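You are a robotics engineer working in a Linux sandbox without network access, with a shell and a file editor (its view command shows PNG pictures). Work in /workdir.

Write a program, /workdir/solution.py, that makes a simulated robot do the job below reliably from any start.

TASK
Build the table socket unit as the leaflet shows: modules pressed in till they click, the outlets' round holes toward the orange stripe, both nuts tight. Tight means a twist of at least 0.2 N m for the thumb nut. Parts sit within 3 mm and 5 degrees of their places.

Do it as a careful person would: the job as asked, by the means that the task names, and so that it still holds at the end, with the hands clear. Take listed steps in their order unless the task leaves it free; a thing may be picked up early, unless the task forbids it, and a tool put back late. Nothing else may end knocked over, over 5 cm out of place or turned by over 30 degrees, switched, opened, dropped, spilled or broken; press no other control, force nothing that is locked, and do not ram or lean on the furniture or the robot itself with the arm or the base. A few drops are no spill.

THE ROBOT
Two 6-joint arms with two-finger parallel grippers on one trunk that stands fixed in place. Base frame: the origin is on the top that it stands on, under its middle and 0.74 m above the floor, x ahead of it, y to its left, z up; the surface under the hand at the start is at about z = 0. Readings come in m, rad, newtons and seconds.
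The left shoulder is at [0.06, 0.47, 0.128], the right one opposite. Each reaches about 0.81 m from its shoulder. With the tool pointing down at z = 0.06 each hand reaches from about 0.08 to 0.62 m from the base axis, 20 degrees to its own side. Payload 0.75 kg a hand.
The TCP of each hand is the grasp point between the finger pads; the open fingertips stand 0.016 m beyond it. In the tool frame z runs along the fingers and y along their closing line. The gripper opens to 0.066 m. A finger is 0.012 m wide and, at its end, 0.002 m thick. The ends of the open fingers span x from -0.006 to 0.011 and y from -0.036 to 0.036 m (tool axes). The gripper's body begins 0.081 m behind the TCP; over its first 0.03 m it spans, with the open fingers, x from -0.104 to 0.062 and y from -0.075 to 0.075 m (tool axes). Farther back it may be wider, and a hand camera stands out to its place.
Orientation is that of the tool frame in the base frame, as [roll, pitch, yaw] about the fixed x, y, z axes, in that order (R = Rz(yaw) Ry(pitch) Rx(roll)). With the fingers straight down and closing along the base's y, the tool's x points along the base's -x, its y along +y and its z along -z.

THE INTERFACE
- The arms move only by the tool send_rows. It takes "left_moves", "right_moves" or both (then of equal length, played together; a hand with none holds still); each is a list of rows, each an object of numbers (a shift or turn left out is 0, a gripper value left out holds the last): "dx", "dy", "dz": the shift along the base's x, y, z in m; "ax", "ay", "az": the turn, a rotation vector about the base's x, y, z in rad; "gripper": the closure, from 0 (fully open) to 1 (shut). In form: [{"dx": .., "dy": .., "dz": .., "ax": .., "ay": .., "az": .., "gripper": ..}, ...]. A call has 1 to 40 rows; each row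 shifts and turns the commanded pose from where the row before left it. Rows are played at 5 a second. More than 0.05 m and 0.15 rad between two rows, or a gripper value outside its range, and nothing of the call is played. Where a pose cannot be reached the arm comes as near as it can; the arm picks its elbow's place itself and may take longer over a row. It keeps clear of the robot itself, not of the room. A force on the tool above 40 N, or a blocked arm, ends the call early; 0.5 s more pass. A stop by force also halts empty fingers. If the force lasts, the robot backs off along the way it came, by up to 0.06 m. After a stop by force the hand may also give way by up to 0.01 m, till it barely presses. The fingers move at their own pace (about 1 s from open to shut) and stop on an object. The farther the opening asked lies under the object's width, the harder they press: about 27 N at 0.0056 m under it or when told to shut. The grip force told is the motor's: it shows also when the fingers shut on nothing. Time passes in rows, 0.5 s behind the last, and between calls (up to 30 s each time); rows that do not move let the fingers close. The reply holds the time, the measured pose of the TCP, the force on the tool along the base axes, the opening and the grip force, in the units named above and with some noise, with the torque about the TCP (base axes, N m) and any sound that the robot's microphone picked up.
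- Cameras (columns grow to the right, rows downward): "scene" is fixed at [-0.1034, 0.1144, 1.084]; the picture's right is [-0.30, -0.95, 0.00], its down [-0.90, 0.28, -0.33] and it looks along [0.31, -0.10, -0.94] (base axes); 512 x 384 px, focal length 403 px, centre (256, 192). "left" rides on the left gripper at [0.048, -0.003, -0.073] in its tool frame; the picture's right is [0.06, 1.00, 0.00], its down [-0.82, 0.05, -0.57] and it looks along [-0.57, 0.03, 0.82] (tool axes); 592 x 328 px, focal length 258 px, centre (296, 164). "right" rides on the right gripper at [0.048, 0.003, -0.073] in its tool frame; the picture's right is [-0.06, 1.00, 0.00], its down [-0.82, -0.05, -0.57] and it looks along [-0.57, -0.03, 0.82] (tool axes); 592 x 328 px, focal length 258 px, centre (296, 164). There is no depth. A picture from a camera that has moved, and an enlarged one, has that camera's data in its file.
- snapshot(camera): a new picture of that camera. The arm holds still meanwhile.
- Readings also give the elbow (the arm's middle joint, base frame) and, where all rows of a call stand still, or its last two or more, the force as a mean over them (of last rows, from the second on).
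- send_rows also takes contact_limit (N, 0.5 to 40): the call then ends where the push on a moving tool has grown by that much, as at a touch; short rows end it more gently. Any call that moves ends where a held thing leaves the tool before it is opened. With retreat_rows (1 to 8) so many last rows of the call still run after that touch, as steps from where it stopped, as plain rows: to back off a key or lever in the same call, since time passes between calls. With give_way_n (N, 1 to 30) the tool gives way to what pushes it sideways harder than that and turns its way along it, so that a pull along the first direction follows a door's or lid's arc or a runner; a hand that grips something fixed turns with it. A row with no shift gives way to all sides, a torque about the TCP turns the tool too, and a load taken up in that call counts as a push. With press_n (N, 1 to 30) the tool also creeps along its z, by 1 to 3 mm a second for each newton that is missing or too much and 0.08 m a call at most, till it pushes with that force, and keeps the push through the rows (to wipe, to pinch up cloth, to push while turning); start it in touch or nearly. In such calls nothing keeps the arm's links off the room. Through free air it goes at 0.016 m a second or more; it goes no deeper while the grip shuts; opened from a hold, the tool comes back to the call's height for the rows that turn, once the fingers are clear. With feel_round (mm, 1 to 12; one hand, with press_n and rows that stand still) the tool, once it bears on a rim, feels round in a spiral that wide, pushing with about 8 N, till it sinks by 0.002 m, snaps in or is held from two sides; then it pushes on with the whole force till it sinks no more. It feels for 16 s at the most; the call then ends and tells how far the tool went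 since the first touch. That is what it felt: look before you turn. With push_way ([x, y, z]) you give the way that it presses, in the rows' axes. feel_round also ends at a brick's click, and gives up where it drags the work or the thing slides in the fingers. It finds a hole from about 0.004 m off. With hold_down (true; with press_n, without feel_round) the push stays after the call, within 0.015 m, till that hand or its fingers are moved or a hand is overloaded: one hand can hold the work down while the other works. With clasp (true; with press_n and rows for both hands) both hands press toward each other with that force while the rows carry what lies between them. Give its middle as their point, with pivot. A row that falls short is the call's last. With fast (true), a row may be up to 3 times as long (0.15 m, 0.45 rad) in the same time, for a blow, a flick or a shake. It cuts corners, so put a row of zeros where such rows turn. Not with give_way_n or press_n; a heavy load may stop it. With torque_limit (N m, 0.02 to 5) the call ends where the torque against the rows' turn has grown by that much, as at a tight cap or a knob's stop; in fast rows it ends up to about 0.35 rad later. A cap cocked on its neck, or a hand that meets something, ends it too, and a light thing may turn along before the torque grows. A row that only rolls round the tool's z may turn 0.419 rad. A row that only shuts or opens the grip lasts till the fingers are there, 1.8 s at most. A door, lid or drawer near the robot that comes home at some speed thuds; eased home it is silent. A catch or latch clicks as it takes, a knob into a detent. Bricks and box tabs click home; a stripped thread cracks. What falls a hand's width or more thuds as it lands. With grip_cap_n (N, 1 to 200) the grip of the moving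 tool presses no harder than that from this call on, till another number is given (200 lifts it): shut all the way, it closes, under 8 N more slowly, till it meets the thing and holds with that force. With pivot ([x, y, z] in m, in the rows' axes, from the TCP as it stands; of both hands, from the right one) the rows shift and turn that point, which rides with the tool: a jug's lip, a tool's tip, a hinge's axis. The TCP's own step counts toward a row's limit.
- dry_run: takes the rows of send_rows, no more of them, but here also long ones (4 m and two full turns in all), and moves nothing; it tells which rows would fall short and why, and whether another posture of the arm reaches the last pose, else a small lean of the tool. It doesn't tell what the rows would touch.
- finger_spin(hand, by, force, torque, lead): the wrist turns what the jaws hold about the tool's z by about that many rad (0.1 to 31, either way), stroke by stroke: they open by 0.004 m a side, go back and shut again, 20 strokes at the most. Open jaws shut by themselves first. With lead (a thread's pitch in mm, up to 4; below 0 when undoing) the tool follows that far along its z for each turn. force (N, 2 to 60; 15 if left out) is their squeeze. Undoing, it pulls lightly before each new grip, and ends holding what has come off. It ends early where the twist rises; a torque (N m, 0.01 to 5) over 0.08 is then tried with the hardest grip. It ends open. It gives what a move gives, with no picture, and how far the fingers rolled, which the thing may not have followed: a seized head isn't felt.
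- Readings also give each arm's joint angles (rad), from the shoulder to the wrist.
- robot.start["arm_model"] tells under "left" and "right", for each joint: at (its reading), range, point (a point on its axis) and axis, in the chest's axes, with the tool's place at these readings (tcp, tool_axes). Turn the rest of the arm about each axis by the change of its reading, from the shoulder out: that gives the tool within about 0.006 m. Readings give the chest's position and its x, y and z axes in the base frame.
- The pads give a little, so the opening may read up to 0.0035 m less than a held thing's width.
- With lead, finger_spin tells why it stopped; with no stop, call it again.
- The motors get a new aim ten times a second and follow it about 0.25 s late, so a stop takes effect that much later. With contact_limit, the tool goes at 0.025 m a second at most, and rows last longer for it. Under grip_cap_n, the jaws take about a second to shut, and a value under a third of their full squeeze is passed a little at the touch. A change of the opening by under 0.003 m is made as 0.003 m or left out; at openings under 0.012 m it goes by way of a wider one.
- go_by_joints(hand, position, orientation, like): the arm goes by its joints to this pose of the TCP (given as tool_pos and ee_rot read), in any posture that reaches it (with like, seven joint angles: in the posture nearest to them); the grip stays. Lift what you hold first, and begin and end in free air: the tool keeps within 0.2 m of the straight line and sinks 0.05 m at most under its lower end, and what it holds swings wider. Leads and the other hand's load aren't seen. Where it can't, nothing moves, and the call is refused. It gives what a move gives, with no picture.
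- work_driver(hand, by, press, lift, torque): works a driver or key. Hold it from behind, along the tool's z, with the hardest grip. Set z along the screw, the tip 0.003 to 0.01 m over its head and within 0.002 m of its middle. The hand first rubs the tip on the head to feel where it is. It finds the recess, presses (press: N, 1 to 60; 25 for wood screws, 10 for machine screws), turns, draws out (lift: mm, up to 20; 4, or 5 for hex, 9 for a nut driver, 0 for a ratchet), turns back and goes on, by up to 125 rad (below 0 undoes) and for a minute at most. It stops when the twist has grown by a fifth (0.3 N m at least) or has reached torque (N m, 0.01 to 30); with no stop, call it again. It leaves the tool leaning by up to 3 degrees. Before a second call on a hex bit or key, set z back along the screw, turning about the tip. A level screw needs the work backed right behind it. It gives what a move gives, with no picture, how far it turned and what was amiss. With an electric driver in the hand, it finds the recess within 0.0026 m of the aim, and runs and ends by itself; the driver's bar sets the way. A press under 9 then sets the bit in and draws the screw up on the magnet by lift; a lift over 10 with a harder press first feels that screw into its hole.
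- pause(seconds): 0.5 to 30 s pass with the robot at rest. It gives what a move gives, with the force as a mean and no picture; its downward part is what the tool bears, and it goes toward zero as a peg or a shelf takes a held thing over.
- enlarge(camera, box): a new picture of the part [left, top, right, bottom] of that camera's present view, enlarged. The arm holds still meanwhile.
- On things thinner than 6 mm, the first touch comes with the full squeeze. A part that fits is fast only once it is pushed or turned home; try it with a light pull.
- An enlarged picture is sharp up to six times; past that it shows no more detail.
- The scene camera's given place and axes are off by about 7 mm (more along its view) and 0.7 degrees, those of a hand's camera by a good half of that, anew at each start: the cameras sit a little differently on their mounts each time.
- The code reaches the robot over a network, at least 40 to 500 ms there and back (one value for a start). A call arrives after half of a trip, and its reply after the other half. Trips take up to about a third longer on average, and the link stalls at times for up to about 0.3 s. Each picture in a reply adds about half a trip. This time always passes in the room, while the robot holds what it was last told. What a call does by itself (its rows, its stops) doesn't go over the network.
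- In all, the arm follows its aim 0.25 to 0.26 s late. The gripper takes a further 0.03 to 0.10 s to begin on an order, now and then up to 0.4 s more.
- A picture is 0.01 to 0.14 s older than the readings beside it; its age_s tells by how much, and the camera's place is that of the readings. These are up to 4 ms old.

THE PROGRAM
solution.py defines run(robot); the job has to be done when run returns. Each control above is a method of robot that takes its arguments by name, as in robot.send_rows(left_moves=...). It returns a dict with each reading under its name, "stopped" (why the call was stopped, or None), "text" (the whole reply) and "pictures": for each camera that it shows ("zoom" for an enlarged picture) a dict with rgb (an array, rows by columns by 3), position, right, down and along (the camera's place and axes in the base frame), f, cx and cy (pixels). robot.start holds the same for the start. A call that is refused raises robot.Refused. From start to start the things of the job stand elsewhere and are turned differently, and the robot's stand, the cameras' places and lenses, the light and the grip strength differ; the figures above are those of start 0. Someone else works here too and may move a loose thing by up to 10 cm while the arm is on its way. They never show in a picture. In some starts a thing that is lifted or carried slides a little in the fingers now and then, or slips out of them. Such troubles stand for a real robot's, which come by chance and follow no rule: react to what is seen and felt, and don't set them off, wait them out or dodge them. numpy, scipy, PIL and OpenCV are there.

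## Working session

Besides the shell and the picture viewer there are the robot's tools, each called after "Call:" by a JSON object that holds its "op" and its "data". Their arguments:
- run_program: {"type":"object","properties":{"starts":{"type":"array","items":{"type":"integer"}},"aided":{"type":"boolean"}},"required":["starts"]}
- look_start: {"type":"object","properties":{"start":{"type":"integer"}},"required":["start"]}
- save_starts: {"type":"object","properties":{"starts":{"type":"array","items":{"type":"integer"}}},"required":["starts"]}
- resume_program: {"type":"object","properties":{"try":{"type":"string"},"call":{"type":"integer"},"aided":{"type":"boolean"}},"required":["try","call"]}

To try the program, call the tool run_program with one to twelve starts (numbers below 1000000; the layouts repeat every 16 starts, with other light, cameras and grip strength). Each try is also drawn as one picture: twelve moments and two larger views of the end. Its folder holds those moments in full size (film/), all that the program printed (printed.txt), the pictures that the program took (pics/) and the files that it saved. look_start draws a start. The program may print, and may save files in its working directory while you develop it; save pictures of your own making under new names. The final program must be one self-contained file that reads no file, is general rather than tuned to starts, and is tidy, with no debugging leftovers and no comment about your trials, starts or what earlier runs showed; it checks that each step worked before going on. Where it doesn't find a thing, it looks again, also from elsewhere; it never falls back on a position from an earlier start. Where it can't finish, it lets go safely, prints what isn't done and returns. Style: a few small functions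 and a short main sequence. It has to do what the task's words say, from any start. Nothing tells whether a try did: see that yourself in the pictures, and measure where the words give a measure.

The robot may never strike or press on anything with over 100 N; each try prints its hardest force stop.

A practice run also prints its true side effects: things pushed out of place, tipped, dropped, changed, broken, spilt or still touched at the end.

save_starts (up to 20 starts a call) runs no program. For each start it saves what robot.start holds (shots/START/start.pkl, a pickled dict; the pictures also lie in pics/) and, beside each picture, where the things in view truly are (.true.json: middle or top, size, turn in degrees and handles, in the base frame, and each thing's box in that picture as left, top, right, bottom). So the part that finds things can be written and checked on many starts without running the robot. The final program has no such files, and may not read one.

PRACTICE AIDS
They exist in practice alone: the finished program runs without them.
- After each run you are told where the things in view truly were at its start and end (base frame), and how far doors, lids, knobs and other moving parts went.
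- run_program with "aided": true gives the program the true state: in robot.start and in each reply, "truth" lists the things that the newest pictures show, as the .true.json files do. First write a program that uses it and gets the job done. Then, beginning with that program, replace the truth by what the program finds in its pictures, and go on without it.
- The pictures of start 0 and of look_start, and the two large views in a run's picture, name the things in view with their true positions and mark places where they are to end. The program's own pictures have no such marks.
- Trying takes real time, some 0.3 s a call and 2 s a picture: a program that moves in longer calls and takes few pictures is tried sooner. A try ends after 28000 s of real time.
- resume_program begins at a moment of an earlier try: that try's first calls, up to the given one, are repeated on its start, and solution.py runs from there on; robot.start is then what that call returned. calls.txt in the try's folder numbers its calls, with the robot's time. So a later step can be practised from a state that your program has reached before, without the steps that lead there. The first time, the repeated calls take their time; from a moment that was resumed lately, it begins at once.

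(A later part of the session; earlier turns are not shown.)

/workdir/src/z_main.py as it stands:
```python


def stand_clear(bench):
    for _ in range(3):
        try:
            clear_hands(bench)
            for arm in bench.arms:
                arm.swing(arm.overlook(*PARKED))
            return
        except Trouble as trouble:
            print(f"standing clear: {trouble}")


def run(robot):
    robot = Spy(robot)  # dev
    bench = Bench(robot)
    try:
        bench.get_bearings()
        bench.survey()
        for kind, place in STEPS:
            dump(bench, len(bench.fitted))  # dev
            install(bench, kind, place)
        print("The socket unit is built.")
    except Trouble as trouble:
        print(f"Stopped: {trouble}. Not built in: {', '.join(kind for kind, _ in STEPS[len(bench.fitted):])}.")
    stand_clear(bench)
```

```bash
cd /workdir && ls && wc -l src/*.py && cat dev/build.sh
```

```text
__pycache__
dev
pics
runs
shots
solution.py
src
start0
   65 src/a_base.py
  104 src/b_shapes.py
  169 src/c_view.py
  173 src/d_arm.py
   26 src/e_calib.py
  126 src/f_parts.py
  205 src/g_bench.py
  145 src/h_handle.py
  159 src/i_job.py
   36 src/y_dev.py
   26 src/z_main.py
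 1234 total
#!/bin/bash
# usage: build.sh [experiment file]
cd /workdir; cat src/[a-y]_*.py ${1:-src/z_main.py} > solution.py; python -m py_compile solution.py
```

```bash
cd /workdir && cat src/a_base.py src/b_shapes.py src/c_view.py
```

```text
"""Builds the table socket unit: eight modules, the face plate and two thumb nuts.

Poses are 4 x 4 matrices in the base frame. A part's own frame lies in the middle of its top,
with z up. Every part is measured with the hand cameras right before it is taken or put in.
"""
from functools import cached_property
from itertools import chain, product

import cv2
import numpy as np
from numpy import pi, radians
from numpy.linalg import inv, norm
from scipy.optimize import least_squares
from scipy.spatial.transform import Rotation

MM = 1e-3
RANDOM = np.random.default_rng(0)


class Trouble(Exception):
    """A step did not work out."""


# ---------------------------------------------------------------- poses

def shift(x=0.0, y=0.0, z=0.0):
    return pose_of([x, y, z, 0, 0, 0])


def turn(x=0.0, y=0.0, z=0.0):
    return pose_of([0, 0, 0, x, y, z])


def pose_of(vector):
    """Pose, or stack of poses, from a shift and a rotation vector."""
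    rows = np.array(vector, float).reshape(-1, 6)
    poses = np.tile(np.eye(4), (len(rows), 1, 1))
    poses[:, :3, :3], poses[:, :3, 3] = Rotation.from_rotvec(rows[:, 3:]).as_matrix(), rows[:, :3]
    return poses.reshape(np.shape(vector)[:-1] + (4, 4))


def vector_of(pose):
    return np.r_[pose[:3, 3], Rotation.from_matrix(pose[:3, :3]).as_rotvec()]


def step_between(start, end):
    """Shift and turn, in base axes, that lead from one pose to another."""
    return np.r_[end[:3, 3] - start[:3, 3], vector_of(end @ inv(start))[3:]]


def apply(pose, points):
    return points @ np.swapaxes(pose[..., :3, :3], -1, -2) + pose[..., None, :3, 3]


def spread(mm, degrees, pose=np.eye(4)):
    """Uncertainty along and about the axes of a frame, for something with this pose in that frame."""
    return (np.array([np.ones(3) * mm * MM, np.ones(3) * radians(degrees)]) @ abs(pose[:3, :3])).ravel()


def tilt_of(pose):
    return np.arccos(np.clip(pose[2, 2], -1, 1))


DOWN = turn(y=pi)


# ---------------------------------------------------------------- the kit, in mm

BAYS = [(52 * (column - 1.5), 52 * (0.5 - row)) for row in range(2) for column in range(4)]
LEAFLET = ["charger", "video", "network", "audio", "fuse", "outlet", "outlet", "outlet"]
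STUDS = [-122, 122]
PITCH, THREAD_PITCH = 52 * MM, 1.25
MODULE_TOP, PLATE_TOP, NUT_TOP = 12, 9, 27        # heights over the housing's top
EITHER, LIGHT, DARK = 0, 1, -1                    # an outline's inside against its outside


def outline(corners, inside=EITHER, step=4, closed=True):
    """Samples along a polygon: point, tangent (lighter side to its left), whether that counts, and a 1."""
    corners, rows = np.array(corners, float), []
    for a, b in list(zip(corners, np.roll(corners, -1, 0)))[:None if closed else -1]:
        count = max(1, round(norm(b - a) / step))
        tangent = (b - a) / norm(b - a) * (inside or 1)
        rows += [[*(a + (b - a) * (k + 0.5) / count) * MM, *tangent, abs(inside), 1] for k in range(count)]
    return np.array(rows)


def silhouette(samples):
    """Marks samples as showing only where nothing of their own thing lies behind them."""
    return np.c_[samples[:, :7], np.full(len(samples), np.inf)]


def rectangle(x, y, z, length, width, inside=EITHER, step=4):
    signs = [(-1, -1), (1, -1), (1, 1), (-1, 1)]
    return outline([(x + i * length / 2, y + j * width / 2, z) for i, j in signs], inside, step)


def circle(x, y, z, diameter, inside=EITHER, count=12, lobes=0.0):
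    angles = np.arange(count) * 2 * pi / count
    radii = diameter / 2 / np.cos(pi / count) + lobes * np.cos(12 * angles)
    return outline([(x + r * np.cos(a), y + r * np.sin(a), z) for r, a in zip(radii, angles)], inside, 99)


def block(x, y, top, length, width, height):
    """A solid that hides what is behind it, as the map of the cube from -1 to 1 onto it."""
    return shift(x * MM, y * MM, (top - height / 2) * MM) @ np.diag([*np.r_[length, width, height] * MM / 2, 1])


def ribs(height):
    """The solids round the eight bays or windows."""
    return ([block(0, y, -0.3, 280, 13.4 if y else 6, height) for y in (-55.7, 0, 55.7)]
            + [block(x, 0, -0.3, 39 if abs(x) > 100 else 6, 125, height) for x in (-120.5, -52, 0, 52, 120.5)])


class Shape:
    """The edges that a thing shows and the solids that it is made of."""

    def __init__(self, edges=(), solids=()):
        self.edges, self.solids = np.vstack([np.zeros((0, 8)), *edges]), list(solids)

    def at(self, pose):
        edges = np.c_[apply(pose, self.edges[:, :3]), self.edges[:, 3:6] @ pose[:3, :3].T, self.edges[:, 6:]]
        return Shape([edges], [pose @ solid for solid in self.solids])

    def __add__(self, other):
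        return Shape([self.edges, other.edges], self.solids + other.solids)


MARKS = {
    "charger": Shape(rectangle(0, y, 0, 13.7, 5.65, DARK, 3) for y in (-8, 8)),
    "video": Shape([rectangle(0, 0, 0, 19.6, 6.1, DARK, 2)]),
    "network": Shape(rectangle(0, y, 0, 12.8, 10.4, DARK, 3) for y in (-9.2, 9.2)),
    "audio": Shape([circle(0, 0, 0, 13.7, LIGHT, 16), circle(0, 0, 0, 6.4, DARK)]),
    "fuse": Shape([circle(0, 0, 0, 20.7, DARK, 24)]),
    "outlet": Shape([rectangle(x, 6.4, 0, 3.9, 11, DARK, 3) for x in (-6.4, 6.4)] + [circle(0, -9.2, 0, 8.6, DARK)]),
}
CUBE = Shape([rectangle(0, 0, -1.1, 45, 45), silhouette(rectangle(0, 0, -33, 45, 45, step=6)),
              rectangle(0, 0, -36, 41.6, 41.6, step=6)]
             + [outline([(x, y, -2), (x, y, -33)], step=6, closed=False) for x, y in product((-22.1, 22.1), repeat=2)],
             [block(0, 0, -1.2, 44, 44, 31.7), block(0, 0, -32, 41, 41, 3.8)])
HOUSING = Shape([rectangle(0, 0, 0, 280, 125, DARK, 7), rectangle(0, -56, 0, 200, 8, LIGHT, 7)]
                + [rectangle(x, y, 0, 46, 46, DARK, 7) for x, y in BAYS]
                + [rectangle(x + side, y, -25.6, 4, 12, LIGHT) for x, y in BAYS for side in (-9, 9)], ribs(31))
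PLATE = Shape([rectangle(0, 0, 0, 280, 125, step=7), rectangle(0, 0, 19, 100, 4, step=7)]
              + [rectangle(x, y, 0, 46.5, 46.5, step=7) for x, y in BAYS] + [circle(x, 0, 0, 8.7) for x in STUDS],
              [block(0, 0, 18.7, 99.6, 3.6, 19), *ribs(6.7)])
NUT = Shape([silhouette(circle(0, 0, z, 26.4, DARK, 72, lobes=0.42)) for z in (-2.2, -16.5)]
            + [silhouette(outline([(x, y, -3), (x, y, -16)], step=2, closed=False))
               for x, y in 13.6 * np.c_[np.cos(np.arange(12) * pi / 6), np.sin(np.arange(12) * pi / 6)]]
            + [circle(0, 0, 0, 23.6, count=24), silhouette(circle(0, 0, -18, 24, count=24))],
            [turn(z=a) @ block(0, 0, *size) for a in np.arange(6) * pi / 6
             for size in ((-2.4, 25, 6.7, 13.9), (-0.2, 22.3, 6, 17.6))])
MODULES = list(MARKS)
SHAPES = {**{kind: CUBE + MARKS[kind] + MARKS[kind] for kind in MODULES}, "nut": NUT, "plate": PLATE}
OUTLINES = {kind: Shape([silhouette(shape.edges)], shape.solids)
            for kind, shape in {**dict.fromkeys(MODULES, CUBE), "nut": NUT}.items()}
SYMMETRY = {"outlet": 1, "charger": 2, "video": 2, "network": 2, "fuse": 4, "audio": 4, "plate": 2, "nut": 12}
HEIGHT = {**dict.fromkeys(MODULES, 36 * MM), "nut": 18 * MM, "plate": 7 * MM}
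WIDTH = {**dict.fromkeys(MODULES, 45 * MM), "nut": 27 * MM, "plate": 4 * MM}


def fingertips(opening):
    """The edges of the two fingers that the hand's camera sees, in the tool frame."""
    edges = []
    for side in (-1, 1):
        y = opening / MM / 2
        corners = [(14.9, y + 7.75, -9), (8.4, y + 1.5, 16), (8.4, y, 16), (-1.8, y, 16), (-12.2, y + 2.75, -9)]
        edges.append(outline(np.array(corners) * [1, side, 1], LIGHT * side, 1.5, closed=False))
    return Shape(edges)


# ---------------------------------------------------------------- seeing

DIRECTIONS = 16
FINGER_RIM = np.array([(-42, 10, -80), (-3, -0.8, 17), (9, -0.8, 17), (9, 2.5, 17), (22.5, 14, -30), (22.5, 90, -30),
                       (-42, 120, -80)]) * MM


class View:
    """A picture of a hand's camera, with its pose and the part that the fingers leave free."""

    def __init__(self, picture, camera, tool, opening):
        self.rgb, self.camera, self.tool = picture["rgb"], camera, tool
        self.focal, self.centre = picture["f"], np.array([picture["cx"], picture["cy"]]) - 0.5
        self.size = np.array(self.rgb.shape[1::-1])
        self.smooth = cv2.GaussianBlur(self.rgb.astype(np.float32), (0, 0), 0.8)
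        self.free = np.zeros(self.rgb.shape[:2], np.uint8)
        self.free[3:-3, 3:-3] = 1
        for side in (-1, 1) if opening is not None else ():
            rim = self.pixels(apply(tool, (FINGER_RIM + [0, opening / 2, 0]) * [1, side, 1]))
            cv2.fillPoly(self.free, [rim.astype(np.int32)], 0)

    @cached_property
    def distances(self):
        """Distance to the nearest edge for each direction: with its light side, then regardless."""
        image = np.sqrt(cv2.GaussianBlur(self.smooth, (0, 0), 0.7) + 4)
        slopes = [cv2.Sobel(image, cv2.CV_32F, *order) for order in ((1, 0), (0, 1))]
        channel = np.hypot(*slopes).argmax(2)[..., None]
        dx, dy = (np.take_along_axis(slope, channel, 2)[..., 0] for slope in slopes)
        edge = cv2.Canny((dx * 100).astype(np.int16), (dy * 100).astype(np.int16), 50, 90, L2gradient=True) > 0
        direction = np.arctan2(dy, dx) / (2 * pi) * DIRECTIONS
        near = [edge & (abs((direction - k + DIRECTIONS / 2) % DIRECTIONS - DIRECTIONS / 2) < 1)
                for k in range(DIRECTIONS)]
        maps = np.array([cv2.distanceTransform(np.uint8(~found), cv2.DIST_L2, 3) for found in near])
        return np.concatenate([maps, np.minimum(maps, np.roll(maps, DIRECTIONS // 2, 0))])

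    def pixels(self, points):
        local = apply(inv(self.camera), points)
        return local[..., :2] / np.maximum(local[..., 2:], MM) * self.focal + self.centre

    def on_level(self, pixels, height):
        """Where the rays through these pixels come down to a height."""
        rays = np.c_[(pixels - self.centre) / self.focal, np.ones(len(pixels))] @ self.camera[:3, :3].T
        return self.camera[:3, 3] + rays * (height - self.camera[2, 3]) / np.minimum(rays[:, 2:], -0.01)

    def index(self, pixels):
        column, row = np.moveaxis(np.clip(pixels + 0.5, 0, self.size - 1).astype(int), -1, 0)
        return row, column

    def project(self, poses, edges):
        """Pixels of edge samples, and their normals toward the lighter side."""
        local = inv(self.camera) @ poses
        points = apply(local, edges[:, :3])
        tangents = edges[:, 3:6] @ np.swapaxes(local[..., :3, :3], -1, -2)
        flat = points[..., :2] / np.maximum(points[..., 2:], MM)
        along = tangents[..., :2] - flat * tangents[..., 2:]
        return flat * self.focal + self.centre, along[..., ::-1] * [1, -1]

    def visible(self, pose, shape, solids=()):
        """The edge samples that neither the fingers, nor the thing itself, nor other solids hide."""
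        points = apply(pose, shape.edges[:, :3])
        seen = self.free[self.index(self.pixels(points))] > 0
        for solid, depth in [(pose @ own, shape.edges[:, 7]) for own in shape.solids] + [(other, 1) for other in solids]:
            eye = apply(inv(solid), self.camera[None, :3, 3])
            rays = apply(inv(solid), points) - eye + 1e-12
            low, high = np.sort([(-1 - eye) / rays, (1 - eye) / rays], 0)
            seen &= low.max(1) > np.minimum(high.min(1), depth)
        edges = shape.edges[seen]
        edges[:, 3:6] *= np.sign((inv(pose) @ self.camera)[2, 3] - edges[:, 2:3])
        return edges

    def mismatch(self, poses, edges, reach):
        """For each pose, how far the edges lie from like ones in the picture, from 0 to 1."""
        pixels, normals = self.project(poses, edges)
        direction = np.round(np.arctan2(normals[..., 1], normals[..., 0]) / (2 * pi) * DIRECTIONS).astype(int)
        where = self.index(pixels)
        distance = self.distances[(direction % DIRECTIONS + DIRECTIONS * (edges[:, 6] == EITHER), *where)]
        return (np.where(self.free[where], np.minimum(distance / reach, 1), 0.7).sum(-1) + 1) / (len(edges) + 1)

    def match(self, pose, edges, reach):
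        """The picture's edge next to each sample: its pixel, its normal and whether there is one."""
        pixels, normals = self.project(pose, edges)
        normals /= norm(normals, axis=1, keepdims=True) + 1e-12
        offsets = np.arange(-reach - 1, reach + 1.1, 0.25)
        line = np.float32(pixels[:, None] + offsets[:, None] * normals[:, None])
        colours = cv2.remap(self.smooth, line[..., 0], line[..., 1], cv2.INTER_LINEAR, borderMode=cv2.BORDER_REPLICATE)
        slope, offsets = colours[:, 4:] - colours[:, :-4], offsets[2:-2]
        rising = slope.max(2) + slope.min(2) >= 0
        strength = norm(slope, axis=2) * (rising | (edges[:, 6:7] == EITHER))
        best = (strength * np.exp(-0.5 * (offsets / reach) ** 2)).argmax(1)
        weight = np.exp(-0.5 * (offsets - offsets[best, None]) ** 2) * strength ** 4 + 1e-9
        offset = (weight * offsets).sum(1) / weight.sum(1)
        found = (strength[np.arange(len(best)), best] > 4) & (abs(offsets[best]) < reach)
        return pixels + offset[:, None] * normals, normals, found


def search(view, shape, guess, sigma, solids=(), rounds=12, count=300):
    """Cross-entropy search for the pose, near a guess, at which a shape's edges meet the picture's."""
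    mean, covariance = np.zeros(6), np.diag(sigma ** 2)
    scale = view.focal / norm(guess[:3, 3] - view.camera[:3, 3])
    for reach in np.geomspace(np.clip(2 * scale * sigma[:3].max(), 4, 16), 2.5, rounds):
        edges = view.visible(guess @ pose_of(mean), shape, solids)
        if len(edges) < 8:
            break
        tries = RANDOM.multivariate_normal(mean, covariance, count)
        tries[0] = mean
        cost = view.mismatch(guess @ pose_of(tries), edges[::1 + len(edges) // 250], reach)
        best = tries[np.argsort(cost + 0.002 * ((tries / sigma) ** 2).sum(1))[:count // 10]]
        moved, mean = best.mean(0) - mean, best.mean(0)
        covariance = 1.2 * np.cov(best.T) + 0.15 * np.outer(moved, moved) + 0.1 * covariance
    return guess @ pose_of(mean)


def refine(view, shape, pose, guess, sigma, solids=()):
    """Fits a pose to a fraction of a pixel. Its score is about the share of the edges that were found."""
    offset, score = vector_of(inv(guess) @ pose) / sigma, 0.0
    for reach in (4, 3, 2, 2):
        edges = view.visible(pose, shape, solids)
        if len(edges) < 8:
            return pose, 0.0
        pixels, normals, found = view.match(pose, edges, reach)

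        def misses(x):
            miss = ((view.project(guess @ pose_of(x * sigma), edges)[0] - pixels) * normals).sum(1)[found]
            return np.r_[np.sign(miss) * np.sqrt(np.log1p((5 * miss / reach) ** 2)), x]

        result = least_squares(misses, offset, max_nfev=20)
        offset, score = result.x, (abs(result.fun[:-6]) < 1.4).sum() / (len(edges) + min(len(shape.edges) / 20, 30))
        pose = guess @ pose_of(offset * sigma)
    return pose, score


def fit(view, shape, guess, sigma, solids=()):
    return refine(view, shape, search(view, shape, guess, sigma, solids), guess, sigma, solids)


def best_fit(view, shape, guesses, sigma, solids=()):
    return max((fit(view, shape, guess, sigma, solids) for guess in guesses), key=lambda found: found[1])


def fit_grid(view, shape, guess, solids=()):
    """Fits the housing or the plate, and makes sure that it is not a bay off."""
    sigma = spread(10, 4)
    pose, _ = fit(view, shape, guess, sigma, solids)
    others = [pose @ shift(x, y) for x, y in product((0, -PITCH, PITCH), repeat=2) if x or y]
    others.sort(key=lambda other: view.mismatch(other, view.visible(other, shape, solids), 3))
    fits = [refine(view, shape, other, other, sigma, solids) for other in [pose] + others[:3]]
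    return max(fits, key=lambda found: found[1] + 0.04 * (found is fits[0]))


def orange(view, pose):
    """How orange the picture is where a housing in this pose has its stripe."""
    where = view.index(view.pixels(apply(pose, np.linspace((-95, -56, 0), (95, -56, 0), 40) * MM)))
    red, _, blue = view.smooth[where].T
    return max(0, np.sort((red - blue) * view.free[where])[-12:].mean())


def scan(view, shape, height, tilt=0.0):
    """Poses of a large flat shape anywhere in the work area, the likeliest first."""
    edges = shape.edges[abs(shape.edges[:, 2]) < MM][::3]
    grid = np.mgrid[0.1:0.53:0.012, -0.24:0.25:0.012, height:1:1, 0:1, 0:1, 0:2 * pi:0.12].reshape(6, -1).T
    reach = 0.01 * view.focal / apply(inv(view.camera), grid[:, :3])[:, 2:].clip(0.1)
    parts = np.array_split(np.arange(len(grid)), 40)
    cost = np.concatenate([view.mismatch(pose_of(grid[part]) @ turn(x=tilt), edges, reach[part]) for part in parts])
    for _ in range(8):
        best = grid[cost.argmin()]
        cost[norm((grid - best) / [0.04, 0.04, 1, 1, 1, 0.3], axis=1) < 1] = 1
        yield pose_of(best) @ turn(x=tilt)
```

```bash
cd /workdir && cat src/d_arm.py src/e_calib.py src/f_parts.py
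```

```text
# ---------------------------------------------------------------- moving

JOINT_LOW = np.array([-2.9, -1.5, 0.3, -2.9, 0.3, -2.9])
JOINT_HIGH = np.array([2.9, 1.35, 2.8, 2.9, 2.1, 2.9])
ELBOW_CRANK = 0.196                                       # the upper arm's angle to the line shoulder - elbow
HAND_CORNERS = np.array([*product((-104, -20, 62), (-75, 0, 75), (-81, -111)), (75, 0, -60), (0, 0, -200)]) * MM
STIFFNESS = np.array([200, 250, 300, 80, 80, 80])        # of the joints, in N m per rad
WALL_Y, WORK_TOP, CARRY_HEIGHT = -0.59, 0.05, 0.125
MAST_RADIUS, FOOT_RADIUS, FOOT_TOP = 0.04, 0.092, 0.182   # the camera's mast and the arm's own foot
LEANS = radians([0, 8, -8, 15, -15, 22, -22, 29, -29, 36, -36])
FULL_OPENING, FINGERTIPS = 66 * MM, shift(x=3.3 * MM, z=16 * MM)
ROW_KEYS = ("dx", "dy", "dz", "ax", "ay", "az")


def camera_pose(picture):
    pose = shift(*picture["position"])
    pose[:3, :3] = Rotation.from_matrix(np.array([picture[k] for k in ("right", "down", "along")]).T).as_matrix()
    return pose


class Arm:
    """One arm with its gripper and camera. Poses in and out are true ones, not the motors' readings."""

    def __init__(self, robot, side):
        self.robot, self.side, self.outward = robot, side, 1 if side == "left" else -1
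        model = robot.start["arm_model"][side]
        joints = np.array([*np.array(model["point"])[[1, 3, 5]], model["tcp"]]) + robot.start["chest position"]
        self.shoulder, self.links = joints[0], norm(np.diff(joints, axis=0), axis=1)
        self.zero, self.lag, self.leaflet = np.zeros(6), np.zeros(6), (0.5, 0.0)
        self.load = None                                  # kind and pose in the tool frame of what it holds
        self.read(robot.start)
        self.mount = self.rough_mount = inv(self.pose) @ camera_pose(robot.start["pictures"][side])

    def forward(self, q):
        upper, fore, hand = self.links
        return (shift(*self.shoulder) @ turn(z=q[0]) @ turn(y=q[1]) @ shift(z=upper) @ turn(y=q[2])
                @ pose_of([0, 0, fore, 0, 0, q[3]]) @ turn(y=q[4]) @ pose_of([0, 0, hand, 0, 0, q[5]]))

    def inverse(self, pose):
        """Joint angles for a tool pose, with the elbow up; the arm stretched where it is too far."""
        upper, fore, hand = self.links
        x, y, z = wrist = pose[:3, 3] - hand * pose[:3, 2] - self.shoulder
        elbow = np.arccos(np.clip((wrist @ wrist - upper ** 2 - fore ** 2) / (2 * upper * fore), -1, 1))
        waist = np.arctan2(y, x)
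        shoulder = np.arctan2(np.hypot(x, y), z) - np.arctan2(fore * np.sin(elbow), upper + fore * np.cos(elbow))
        rest = inv(turn(z=waist) @ turn(y=shoulder + elbow)) @ pose
        return np.array([waist, shoulder, elbow, np.arctan2(rest[1, 2], rest[0, 2]), tilt_of(rest),
                         np.arctan2(rest[2, 1], -rest[2, 0])])

    def slack(self, q):
        """How far friction keeps each joint behind its command; at the shoulder it grows with the reach."""
        reach = self.links[0] * np.sin(q[1]) + self.links[1] * np.sin(q[1] + q[2])
        return np.array([1.6, 26 * reach, 5.5, 1.8, 1.5, 1.5]) * 1e-3

    def wall_room(self, q):
        """Room between the wall and the elbow, which swings back when the hand works near the shoulder."""
        behind = self.links[0] * np.sin(ELBOW_CRANK - q[1]) + 0.02
        return self.shoulder[1] - behind * np.sin(q[0]) - 0.05 * np.cos(q[0]) - WALL_Y

    def strain(self, pose):
        """How cramped a tool pose is: 0 with room all round, 1 at a joint's end or against something."""
        q, (x, y, z) = self.inverse(pose), apply(pose, HAND_CORNERS).T
        gaps = [self.wall_room(q), y.min() - WALL_Y, z.min() - WORK_TOP, np.hypot(x, y).min() - MAST_RADIUS,
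                np.maximum(np.hypot(x - self.shoulder[0], y - self.shoulder[1]) - FOOT_RADIUS, z - FOOT_TOP).min(),
                np.maximum(self.leaflet[0] + 0.7 * z - x, abs(y - self.leaflet[1]) - 0.3).min()]
        room = np.r_[np.minimum(q - JOINT_LOW, JOINT_HIGH - q) / 0.25, np.array(gaps) / 0.02]
        return (np.maximum(1 - room, 0) ** 2).sum()

    def aim(self, point, distance, lean=None, roll=0.0):
        """A pose with the fingers pointing at a point; if no lean is given, the least that is easy."""
        if lean is None:
            poses = [self.aim(point, distance, lean, roll) for lean in LEANS]
            return poses[np.argmin([self.strain(pose) + lean ** 2 for pose, lean in zip(poses, LEANS)])]
        outward = np.arctan2(*(point - self.shoulder)[1::-1])
        return shift(*point) @ turn(z=outward) @ turn(y=pi - lean) @ pose_of([0, 0, -distance, 0, 0, roll])

    def overlook(self, x, aside, z, lean):
        """A pose over this arm's side of the table with the camera looking ahead."""
        return shift(x, aside * self.outward, z) @ turn(y=pi - lean)

    def read(self, reply):
        pose = shift(*reply[self.side + "_tool_pos"])
        pose[:3, :3] = Rotation.from_euler("xyz", reply[self.side + "_ee_rot"]).as_matrix()
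        self.q, self.opening = self.inverse(pose), reply[self.side + "_width"]
        self.force = np.array(reply[self.side + "_ft_force"])
        return reply

    @property
    def pose(self):
        return self.forward(self.q + self.zero)

    def look(self, at_fingers=False):
        picture = self.robot.snapshot(camera=self.side)["pictures"][self.side]
        return View(picture, self.pose @ self.mount, self.pose, None if at_fingers else self.opening)

    def send(self, rows, **options):
        reply = self.read(self.robot.send_rows(**{self.side + "_moves": rows}, **options))
        if reply["stopped"]:
            self.lag = np.zeros(6)
            if not options or "left the tool" in reply["stopped"]:
                raise Trouble(reply["stopped"])
        return reply

    def follow(self, path, rest=1):
        """Goes through true joint angles, each command leading its joint by the friction's lag."""
        previous, command, rows = self.q, self.forward(self.q + self.lag), []
        for q in np.array(path) - self.zero:
            self.lag = np.where(abs(q - previous) > 3e-4, np.sign(q - previous) * self.slack(q), self.lag)
            step = step_between(command, self.forward(q + self.lag))
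            count = int(max(norm(step[:3]) / 0.049, norm(step[3:]) / 0.148)) + 1
            rows += [dict(zip(ROW_KEYS, (step / count).tolist()))] * count
            previous, command = q, self.forward(q + self.lag)
        rows += [{}] * rest
        return "\n".join(self.send(rows[first:first + 40])["text"] for first in range(0, len(rows), 40))

    def straight(self, goal, speed):
        start = self.pose
        step = vector_of(inv(start) @ goal)
        count = int(max(norm(step[:3]) / speed, norm(step[3:]) / 0.5) * 5) + 1
        return [self.inverse(start @ pose_of(step * k / count)) for k in range(count + 1)]

    def line(self, goal, speed=0.1):
        self.follow(self.straight(goal, speed)[1:])

    def swing(self, goal):
        """Goes up to the carrying height, across by the joints and down to a pose."""
        start, end = self.q + self.zero, self.inverse(goal)
        count = int(max(abs(end - start).max() / 0.11, norm(step_between(self.pose, goal)[:3]) / 0.035)) + 1
        path = []
        for pose in map(self.forward, np.linspace(start, end, count + 1)):
            pose = shift(z=max(0, CARRY_HEIGHT - pose[2, 3])) @ pose
            while self.wall_room(self.inverse(pose)) < 0.01:
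                pose = shift(x=2 * MM) @ pose
            path.append(self.inverse(pose))
        self.follow(path + [end], rest=2)

    def push(self, goal, force):
        """Goes to a pose, bears on it with a force and comes back; gives the robot's report."""
        path = self.straight(goal, 0.03)
        tips = [(self.forward(path[-1] + step) @ FINGERTIPS)[:3, 3] for step in np.eye(7, 6, -1) * 1e-4]
        lead = (np.array(tips[1:]) - tips[0]) / 1e-4 @ force / STIFFNESS
        path += [path[-1] + lead * share for share in (0.25, 0.5, 0.75, 1, 1, 1)]
        return self.follow(path + path[::-2])

    def feel_in(self, way, force, radius):
        """Presses what it holds along a way and feels round for the opening."""
        reply = self.send([{}] * 2, press_n=force, push_way=way.tolist(), feel_round=radius)
        if not reply["stopped"]:
            self.send([dict(zip(ROW_KEYS, (way * MM).tolist()))] * 8, contact_limit=0.5)

    def spin(self, angle, torque):
        """Screws down what lies between the fingers, and ends with them open."""
        self.load, self.lag = None, np.zeros(6)
        self.read(self.robot.finger_spin(hand=self.side, by=float(angle), lead=THREAD_PITCH, torque=torque))

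    def twist(self, torque):
        """Grips and turns in small steps, up to a torque; gives the most that the wrist felt twice in a row."""
        axis, felt, borne = self.pose[:3, 2], [0.0], 0.0
        self.grip(0)
        while borne < torque and len(felt) < (20 if borne > 0.1 else 5):
            reply = self.send([dict(zip(ROW_KEYS[3:], (0.02 * axis).tolist())), {}, {}])
            felt.append(-axis @ reply[self.side + "_wrist_torque"])
            borne = max(borne, min(felt[-2:]))
        log("   twist", np.array(felt))
        return borne

    def grip(self, opening):
        self.send([{"gripper": float(np.clip(1 - opening / FULL_OPENING, 0, 1))}])

    def let_go(self, margin):
        self.load = None
        self.grip(self.opening + margin)

def calibrate(sightings, housing):
    """Finds the joints' zeros and the cameras' aim from views of the housing.

    A sighting is an arm, its joint readings and the housing's pose in the frame of its camera.
    Gives the housing's pose and whether the sightings agree on it.
    """
    arms = list(dict.fromkeys(arm for arm, _, _ in sightings))
    sigma = np.r_[radians([1, 1.5, 1.5, 3, 3, 3]), spread(0.3, 0.4)]

    def unpack(x):
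        return {arm: (own[:6], FINGERTIPS @ pose_of(own[6:]) @ inv(FINGERTIPS) @ arm.rough_mount)
                for arm, own in zip(arms, x[6:].reshape(-1, 12) * sigma)}

    def misses(x):
        models, pose = unpack(x), housing @ pose_of(x[:6] * spread(10, 3))
        errors = [vector_of(inv(pose) @ arm.forward(q + models[arm][0]) @ models[arm][1] @ seen) / spread(0.7, 0.25)
                  for arm, q, seen in sightings]
        return np.r_[np.arcsinh(np.ravel(errors)), x[6:]]

    result = least_squares(misses, np.zeros(6 + 12 * len(arms)))
    for arm, model in unpack(result.x).items():
        arm.zero, arm.mount = model
    log("calibrated", len(sightings), abs(result.fun).max())
    return housing @ pose_of(result.x[:6] * spread(10, 3)), abs(result.fun).max() < 3



# ---------------------------------------------------------------- finding the small parts

HUES = {"fuse": (0, 14), "video": (50, 16), "network": (145, 35), "charger": (225, 25), "audio": (265, 28)}
TOP_HEIGHT = {**dict.fromkeys(MODULES, 0.045), "nut": 0.027}
FACES = pose_of(np.c_[np.zeros((24, 3)), Rotation.create_group("O").as_rotvec()])     # the ways to lay a cube down
TILTS = [turn()] + [turn(0.4 * np.cos(a), 0.4 * np.sin(a)) for a in np.arange(6) * pi / 3]
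MAP_X, MAP_Y = np.mgrid[0.04:0.57:0.002, -0.56:0.56:0.002]


def disc(radius):
    return cv2.getStructuringElement(cv2.MORPH_ELLIPSE, (2 * radius + 1,) * 2)


def coloured(rgb, kind):
    """Which pixels have the hue of a kind of module, or are as grey as an outlet or a nut."""
    hue, saturation, value = cv2.split(cv2.cvtColor(rgb, cv2.COLOR_RGB2HSV))
    if kind not in HUES:
        return saturation < (0.6 if kind == "nut" else 0.35)
    return (abs((hue - HUES[kind][0] + 180) % 360 - 180) < HUES[kind][1]) & (saturation > 0.4) & (value > 50)


def spots(view, kind):
    """Places in a view that look like a kind of part, the likeliest first."""
    points = np.dstack([MAP_X, MAP_Y, np.full_like(MAP_X, TOP_HEIGHT[kind] - 0.006)])
    pixels = np.float32(view.pixels(points))
    free = view.free[view.index(pixels)] > 0
    top_view = cv2.remap(view.smooth, pixels[..., 0], pixels[..., 1], cv2.INTER_LINEAR)
    right, light, value = free & coloured(top_view, kind), top_view.min(2) * free, top_view.max(2) * free
    if kind == "nut":
        likeness = cv2.blur(np.float32(right & (value < 0.5 * cv2.morphologyEx(value, cv2.MORPH_CLOSE, disc(13)))), (11, 11))
    elif kind == "outlet":
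        holes = free & (light < 0.65 * cv2.morphologyEx(light, cv2.MORPH_CLOSE, disc(4)))
        stands_out = light > 1.1 * cv2.morphologyEx(np.where(free, light, 255), cv2.MORPH_OPEN, disc(18))
        white = cv2.blur(np.float32(right & (light > 0.7 * np.percentile(light[free], 80))), (17, 17))
        likeness = white * cv2.blur(np.float32(6 * holes + 0.5 * stands_out), (15, 15)).clip(0, 1)
    else:
        likeness = cv2.blur(np.float32(right), (21, 21))
    likeness = cv2.GaussianBlur(likeness, (0, 0), 3)
    peaks = (likeness == cv2.dilate(likeness, disc(12))) & (likeness > 0.25)
    return [np.r_[point[:2], TOP_HEIGHT[kind]] for point in points[peaks][np.argsort(-likeness[peaks])]]


def about_middle(kind, turns):
    return shift(z=-HEIGHT[kind] / 2) @ turns @ shift(z=HEIGHT[kind] / 2)


def middle_of(kind, pose):
    return (pose @ shift(z=-HEIGHT[kind] / 2))[:3, 3]


def half_height(kind, pose):
    """From a part's middle down to its lowest point."""
    return (HEIGHT[kind] * abs(pose[2, 2]) + WIDTH[kind] * np.sin(tilt_of(pose))) / 2


def ring_colours(view, pose, diameter):
    """The colours, in one column, on a circle round a pose's origin."""
    where = view.index(view.pixels(apply(pose, circle(0, 0, 0, diameter / MM, count=24)[:, :3])))
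    return view.smooth[where][(view.free[where] > 0) | (view.free[where].sum() == 0), None]


def colour_fits(view, kind, pose):
    """Whether a part in this pose has its colour: an outlet is the lightest thing around, a nut the darkest."""
    top = shift(*middle_of(kind, pose)) @ shift(z=HEIGHT[kind] / 2)
    inside, outside = (ring_colours(view, top, share * WIDTH[kind]) for share in (0.7, 1.6))
    if kind == "nut":
        return np.median(inside.max(2)) < 0.7 * np.median(outside.max(2))
    white = inside.min(2) > 0.7 * np.percentile(outside.min(2), 90)
    return (coloured(inside, kind) & (white | (kind != "outlet"))).mean() > 0.5


def shape_for(view, kind, pose):
    """What to look for: a part that turns its top away is known by its outline alone."""
    eye = (inv(pose) @ view.camera)[:3, 3]
    return SHAPES[kind] if kind == "plate" or eye[2] > 0.5 * norm(eye) else OUTLINES[kind]


def right_way(view, kind, pose, solids=()):
    """Of the poses with the same outline, the one that the marks, or the nut's hole, speak for; with its score."""
    def evidence(pose):
        if kind == "nut":
            underside = pose @ shift(z=-HEIGHT[kind])
            hole, rim = (np.median(ring_colours(view, underside, mm * MM)) for mm in (4, 17))
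            return 1 - (hole + 2) / (rim + 2) if (inv(underside) @ view.camera)[2, 3] < 0 else 0.25
        edges = view.visible(pose, Shape([MARKS[kind].edges], CUBE.solids), solids)
        return 1 - view.mismatch(pose, edges, 3) if len(edges) > 8 else 0.3

    variants = pose @ about_middle(kind, FACES[abs(FACES[:, 2, 2]) > 0.5])
    fits = [refine(view, shape_for(view, kind, guess), guess, guess, spread(3, 1), solids) for guess in variants]
    return max(fits, key=lambda found: evidence(found[0]) + found[1] / 2)


def fit_lying(view, kind, guesses, solids=()):
    """The best fit from some guesses. A part is likelier to lie flat than to lean, and likeliest upright."""
    def lean(pose):
        return np.arccos(min(1, abs(pose[2, :3]).max()))

    def rarity(pose):
        return 0.15 * lean(pose) if pose[2, 2] > 0.7 else 0.08 * (kind != "nut") + 0.5 * lean(pose)

    fits = [fit(view, shape_for(view, kind, guess), guess,
                spread(4, 7 if lean(guess) > 0.1 else [1.2, 1.2, 7], guess), solids) for guess in guesses]
    return right_way(view, kind, max(fits, key=lambda found: found[1] - rarity(found[0]))[0], solids)


def fit_part(view, kind, point, solids=(), fallen=False, raised=False):
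    """The pose and score of a module or nut near a point, or higher up. A fallen one may lie on any face."""
    def best_placing(lie):
        poses = shifts @ lie
        edges = view.visible(poses[len(grid) // 2], shape_for(view, kind, poses[0]))
        cost = view.mismatch(poses, edges[::1 + len(edges) // 80], 0.004 * view.focal / norm(ray))
        return cost.min(), poses[cost.argmin()]

    ray = view.camera[:3, 3] - point
    grid = np.mgrid[-0.012:0.013:0.003, -0.012:0.013:0.003, 0:1].reshape(3, -1).T
    points = np.vstack([point + grid + ray * rise / ray[2] for rise in ((0, 0.017, 0.035, 0.05) if raised else (0,))])
    shifts, guesses = pose_of(np.c_[points, np.zeros_like(points)]), []
    for tilt, quarters in product(TILTS, range(3 if fallen else 1)):
        face = about_middle(kind, turn(y=quarters * pi / 2))
        yaws = np.arange(0, 2 * pi / (SYMMETRY[kind] if quarters != 1 else 1), pi / 14)
        cost, pose = min((best_placing(tilt @ turn(z=yaw) @ face) for yaw in yaws), key=lambda placing: placing[0])
        guesses.append((cost + 0.2 * tilt_of(tilt), pose))
    guesses.sort(key=lambda guess: guess[0])
    return fit_lying(view, kind, [pose for _, pose in guesses[:14]], solids)
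```

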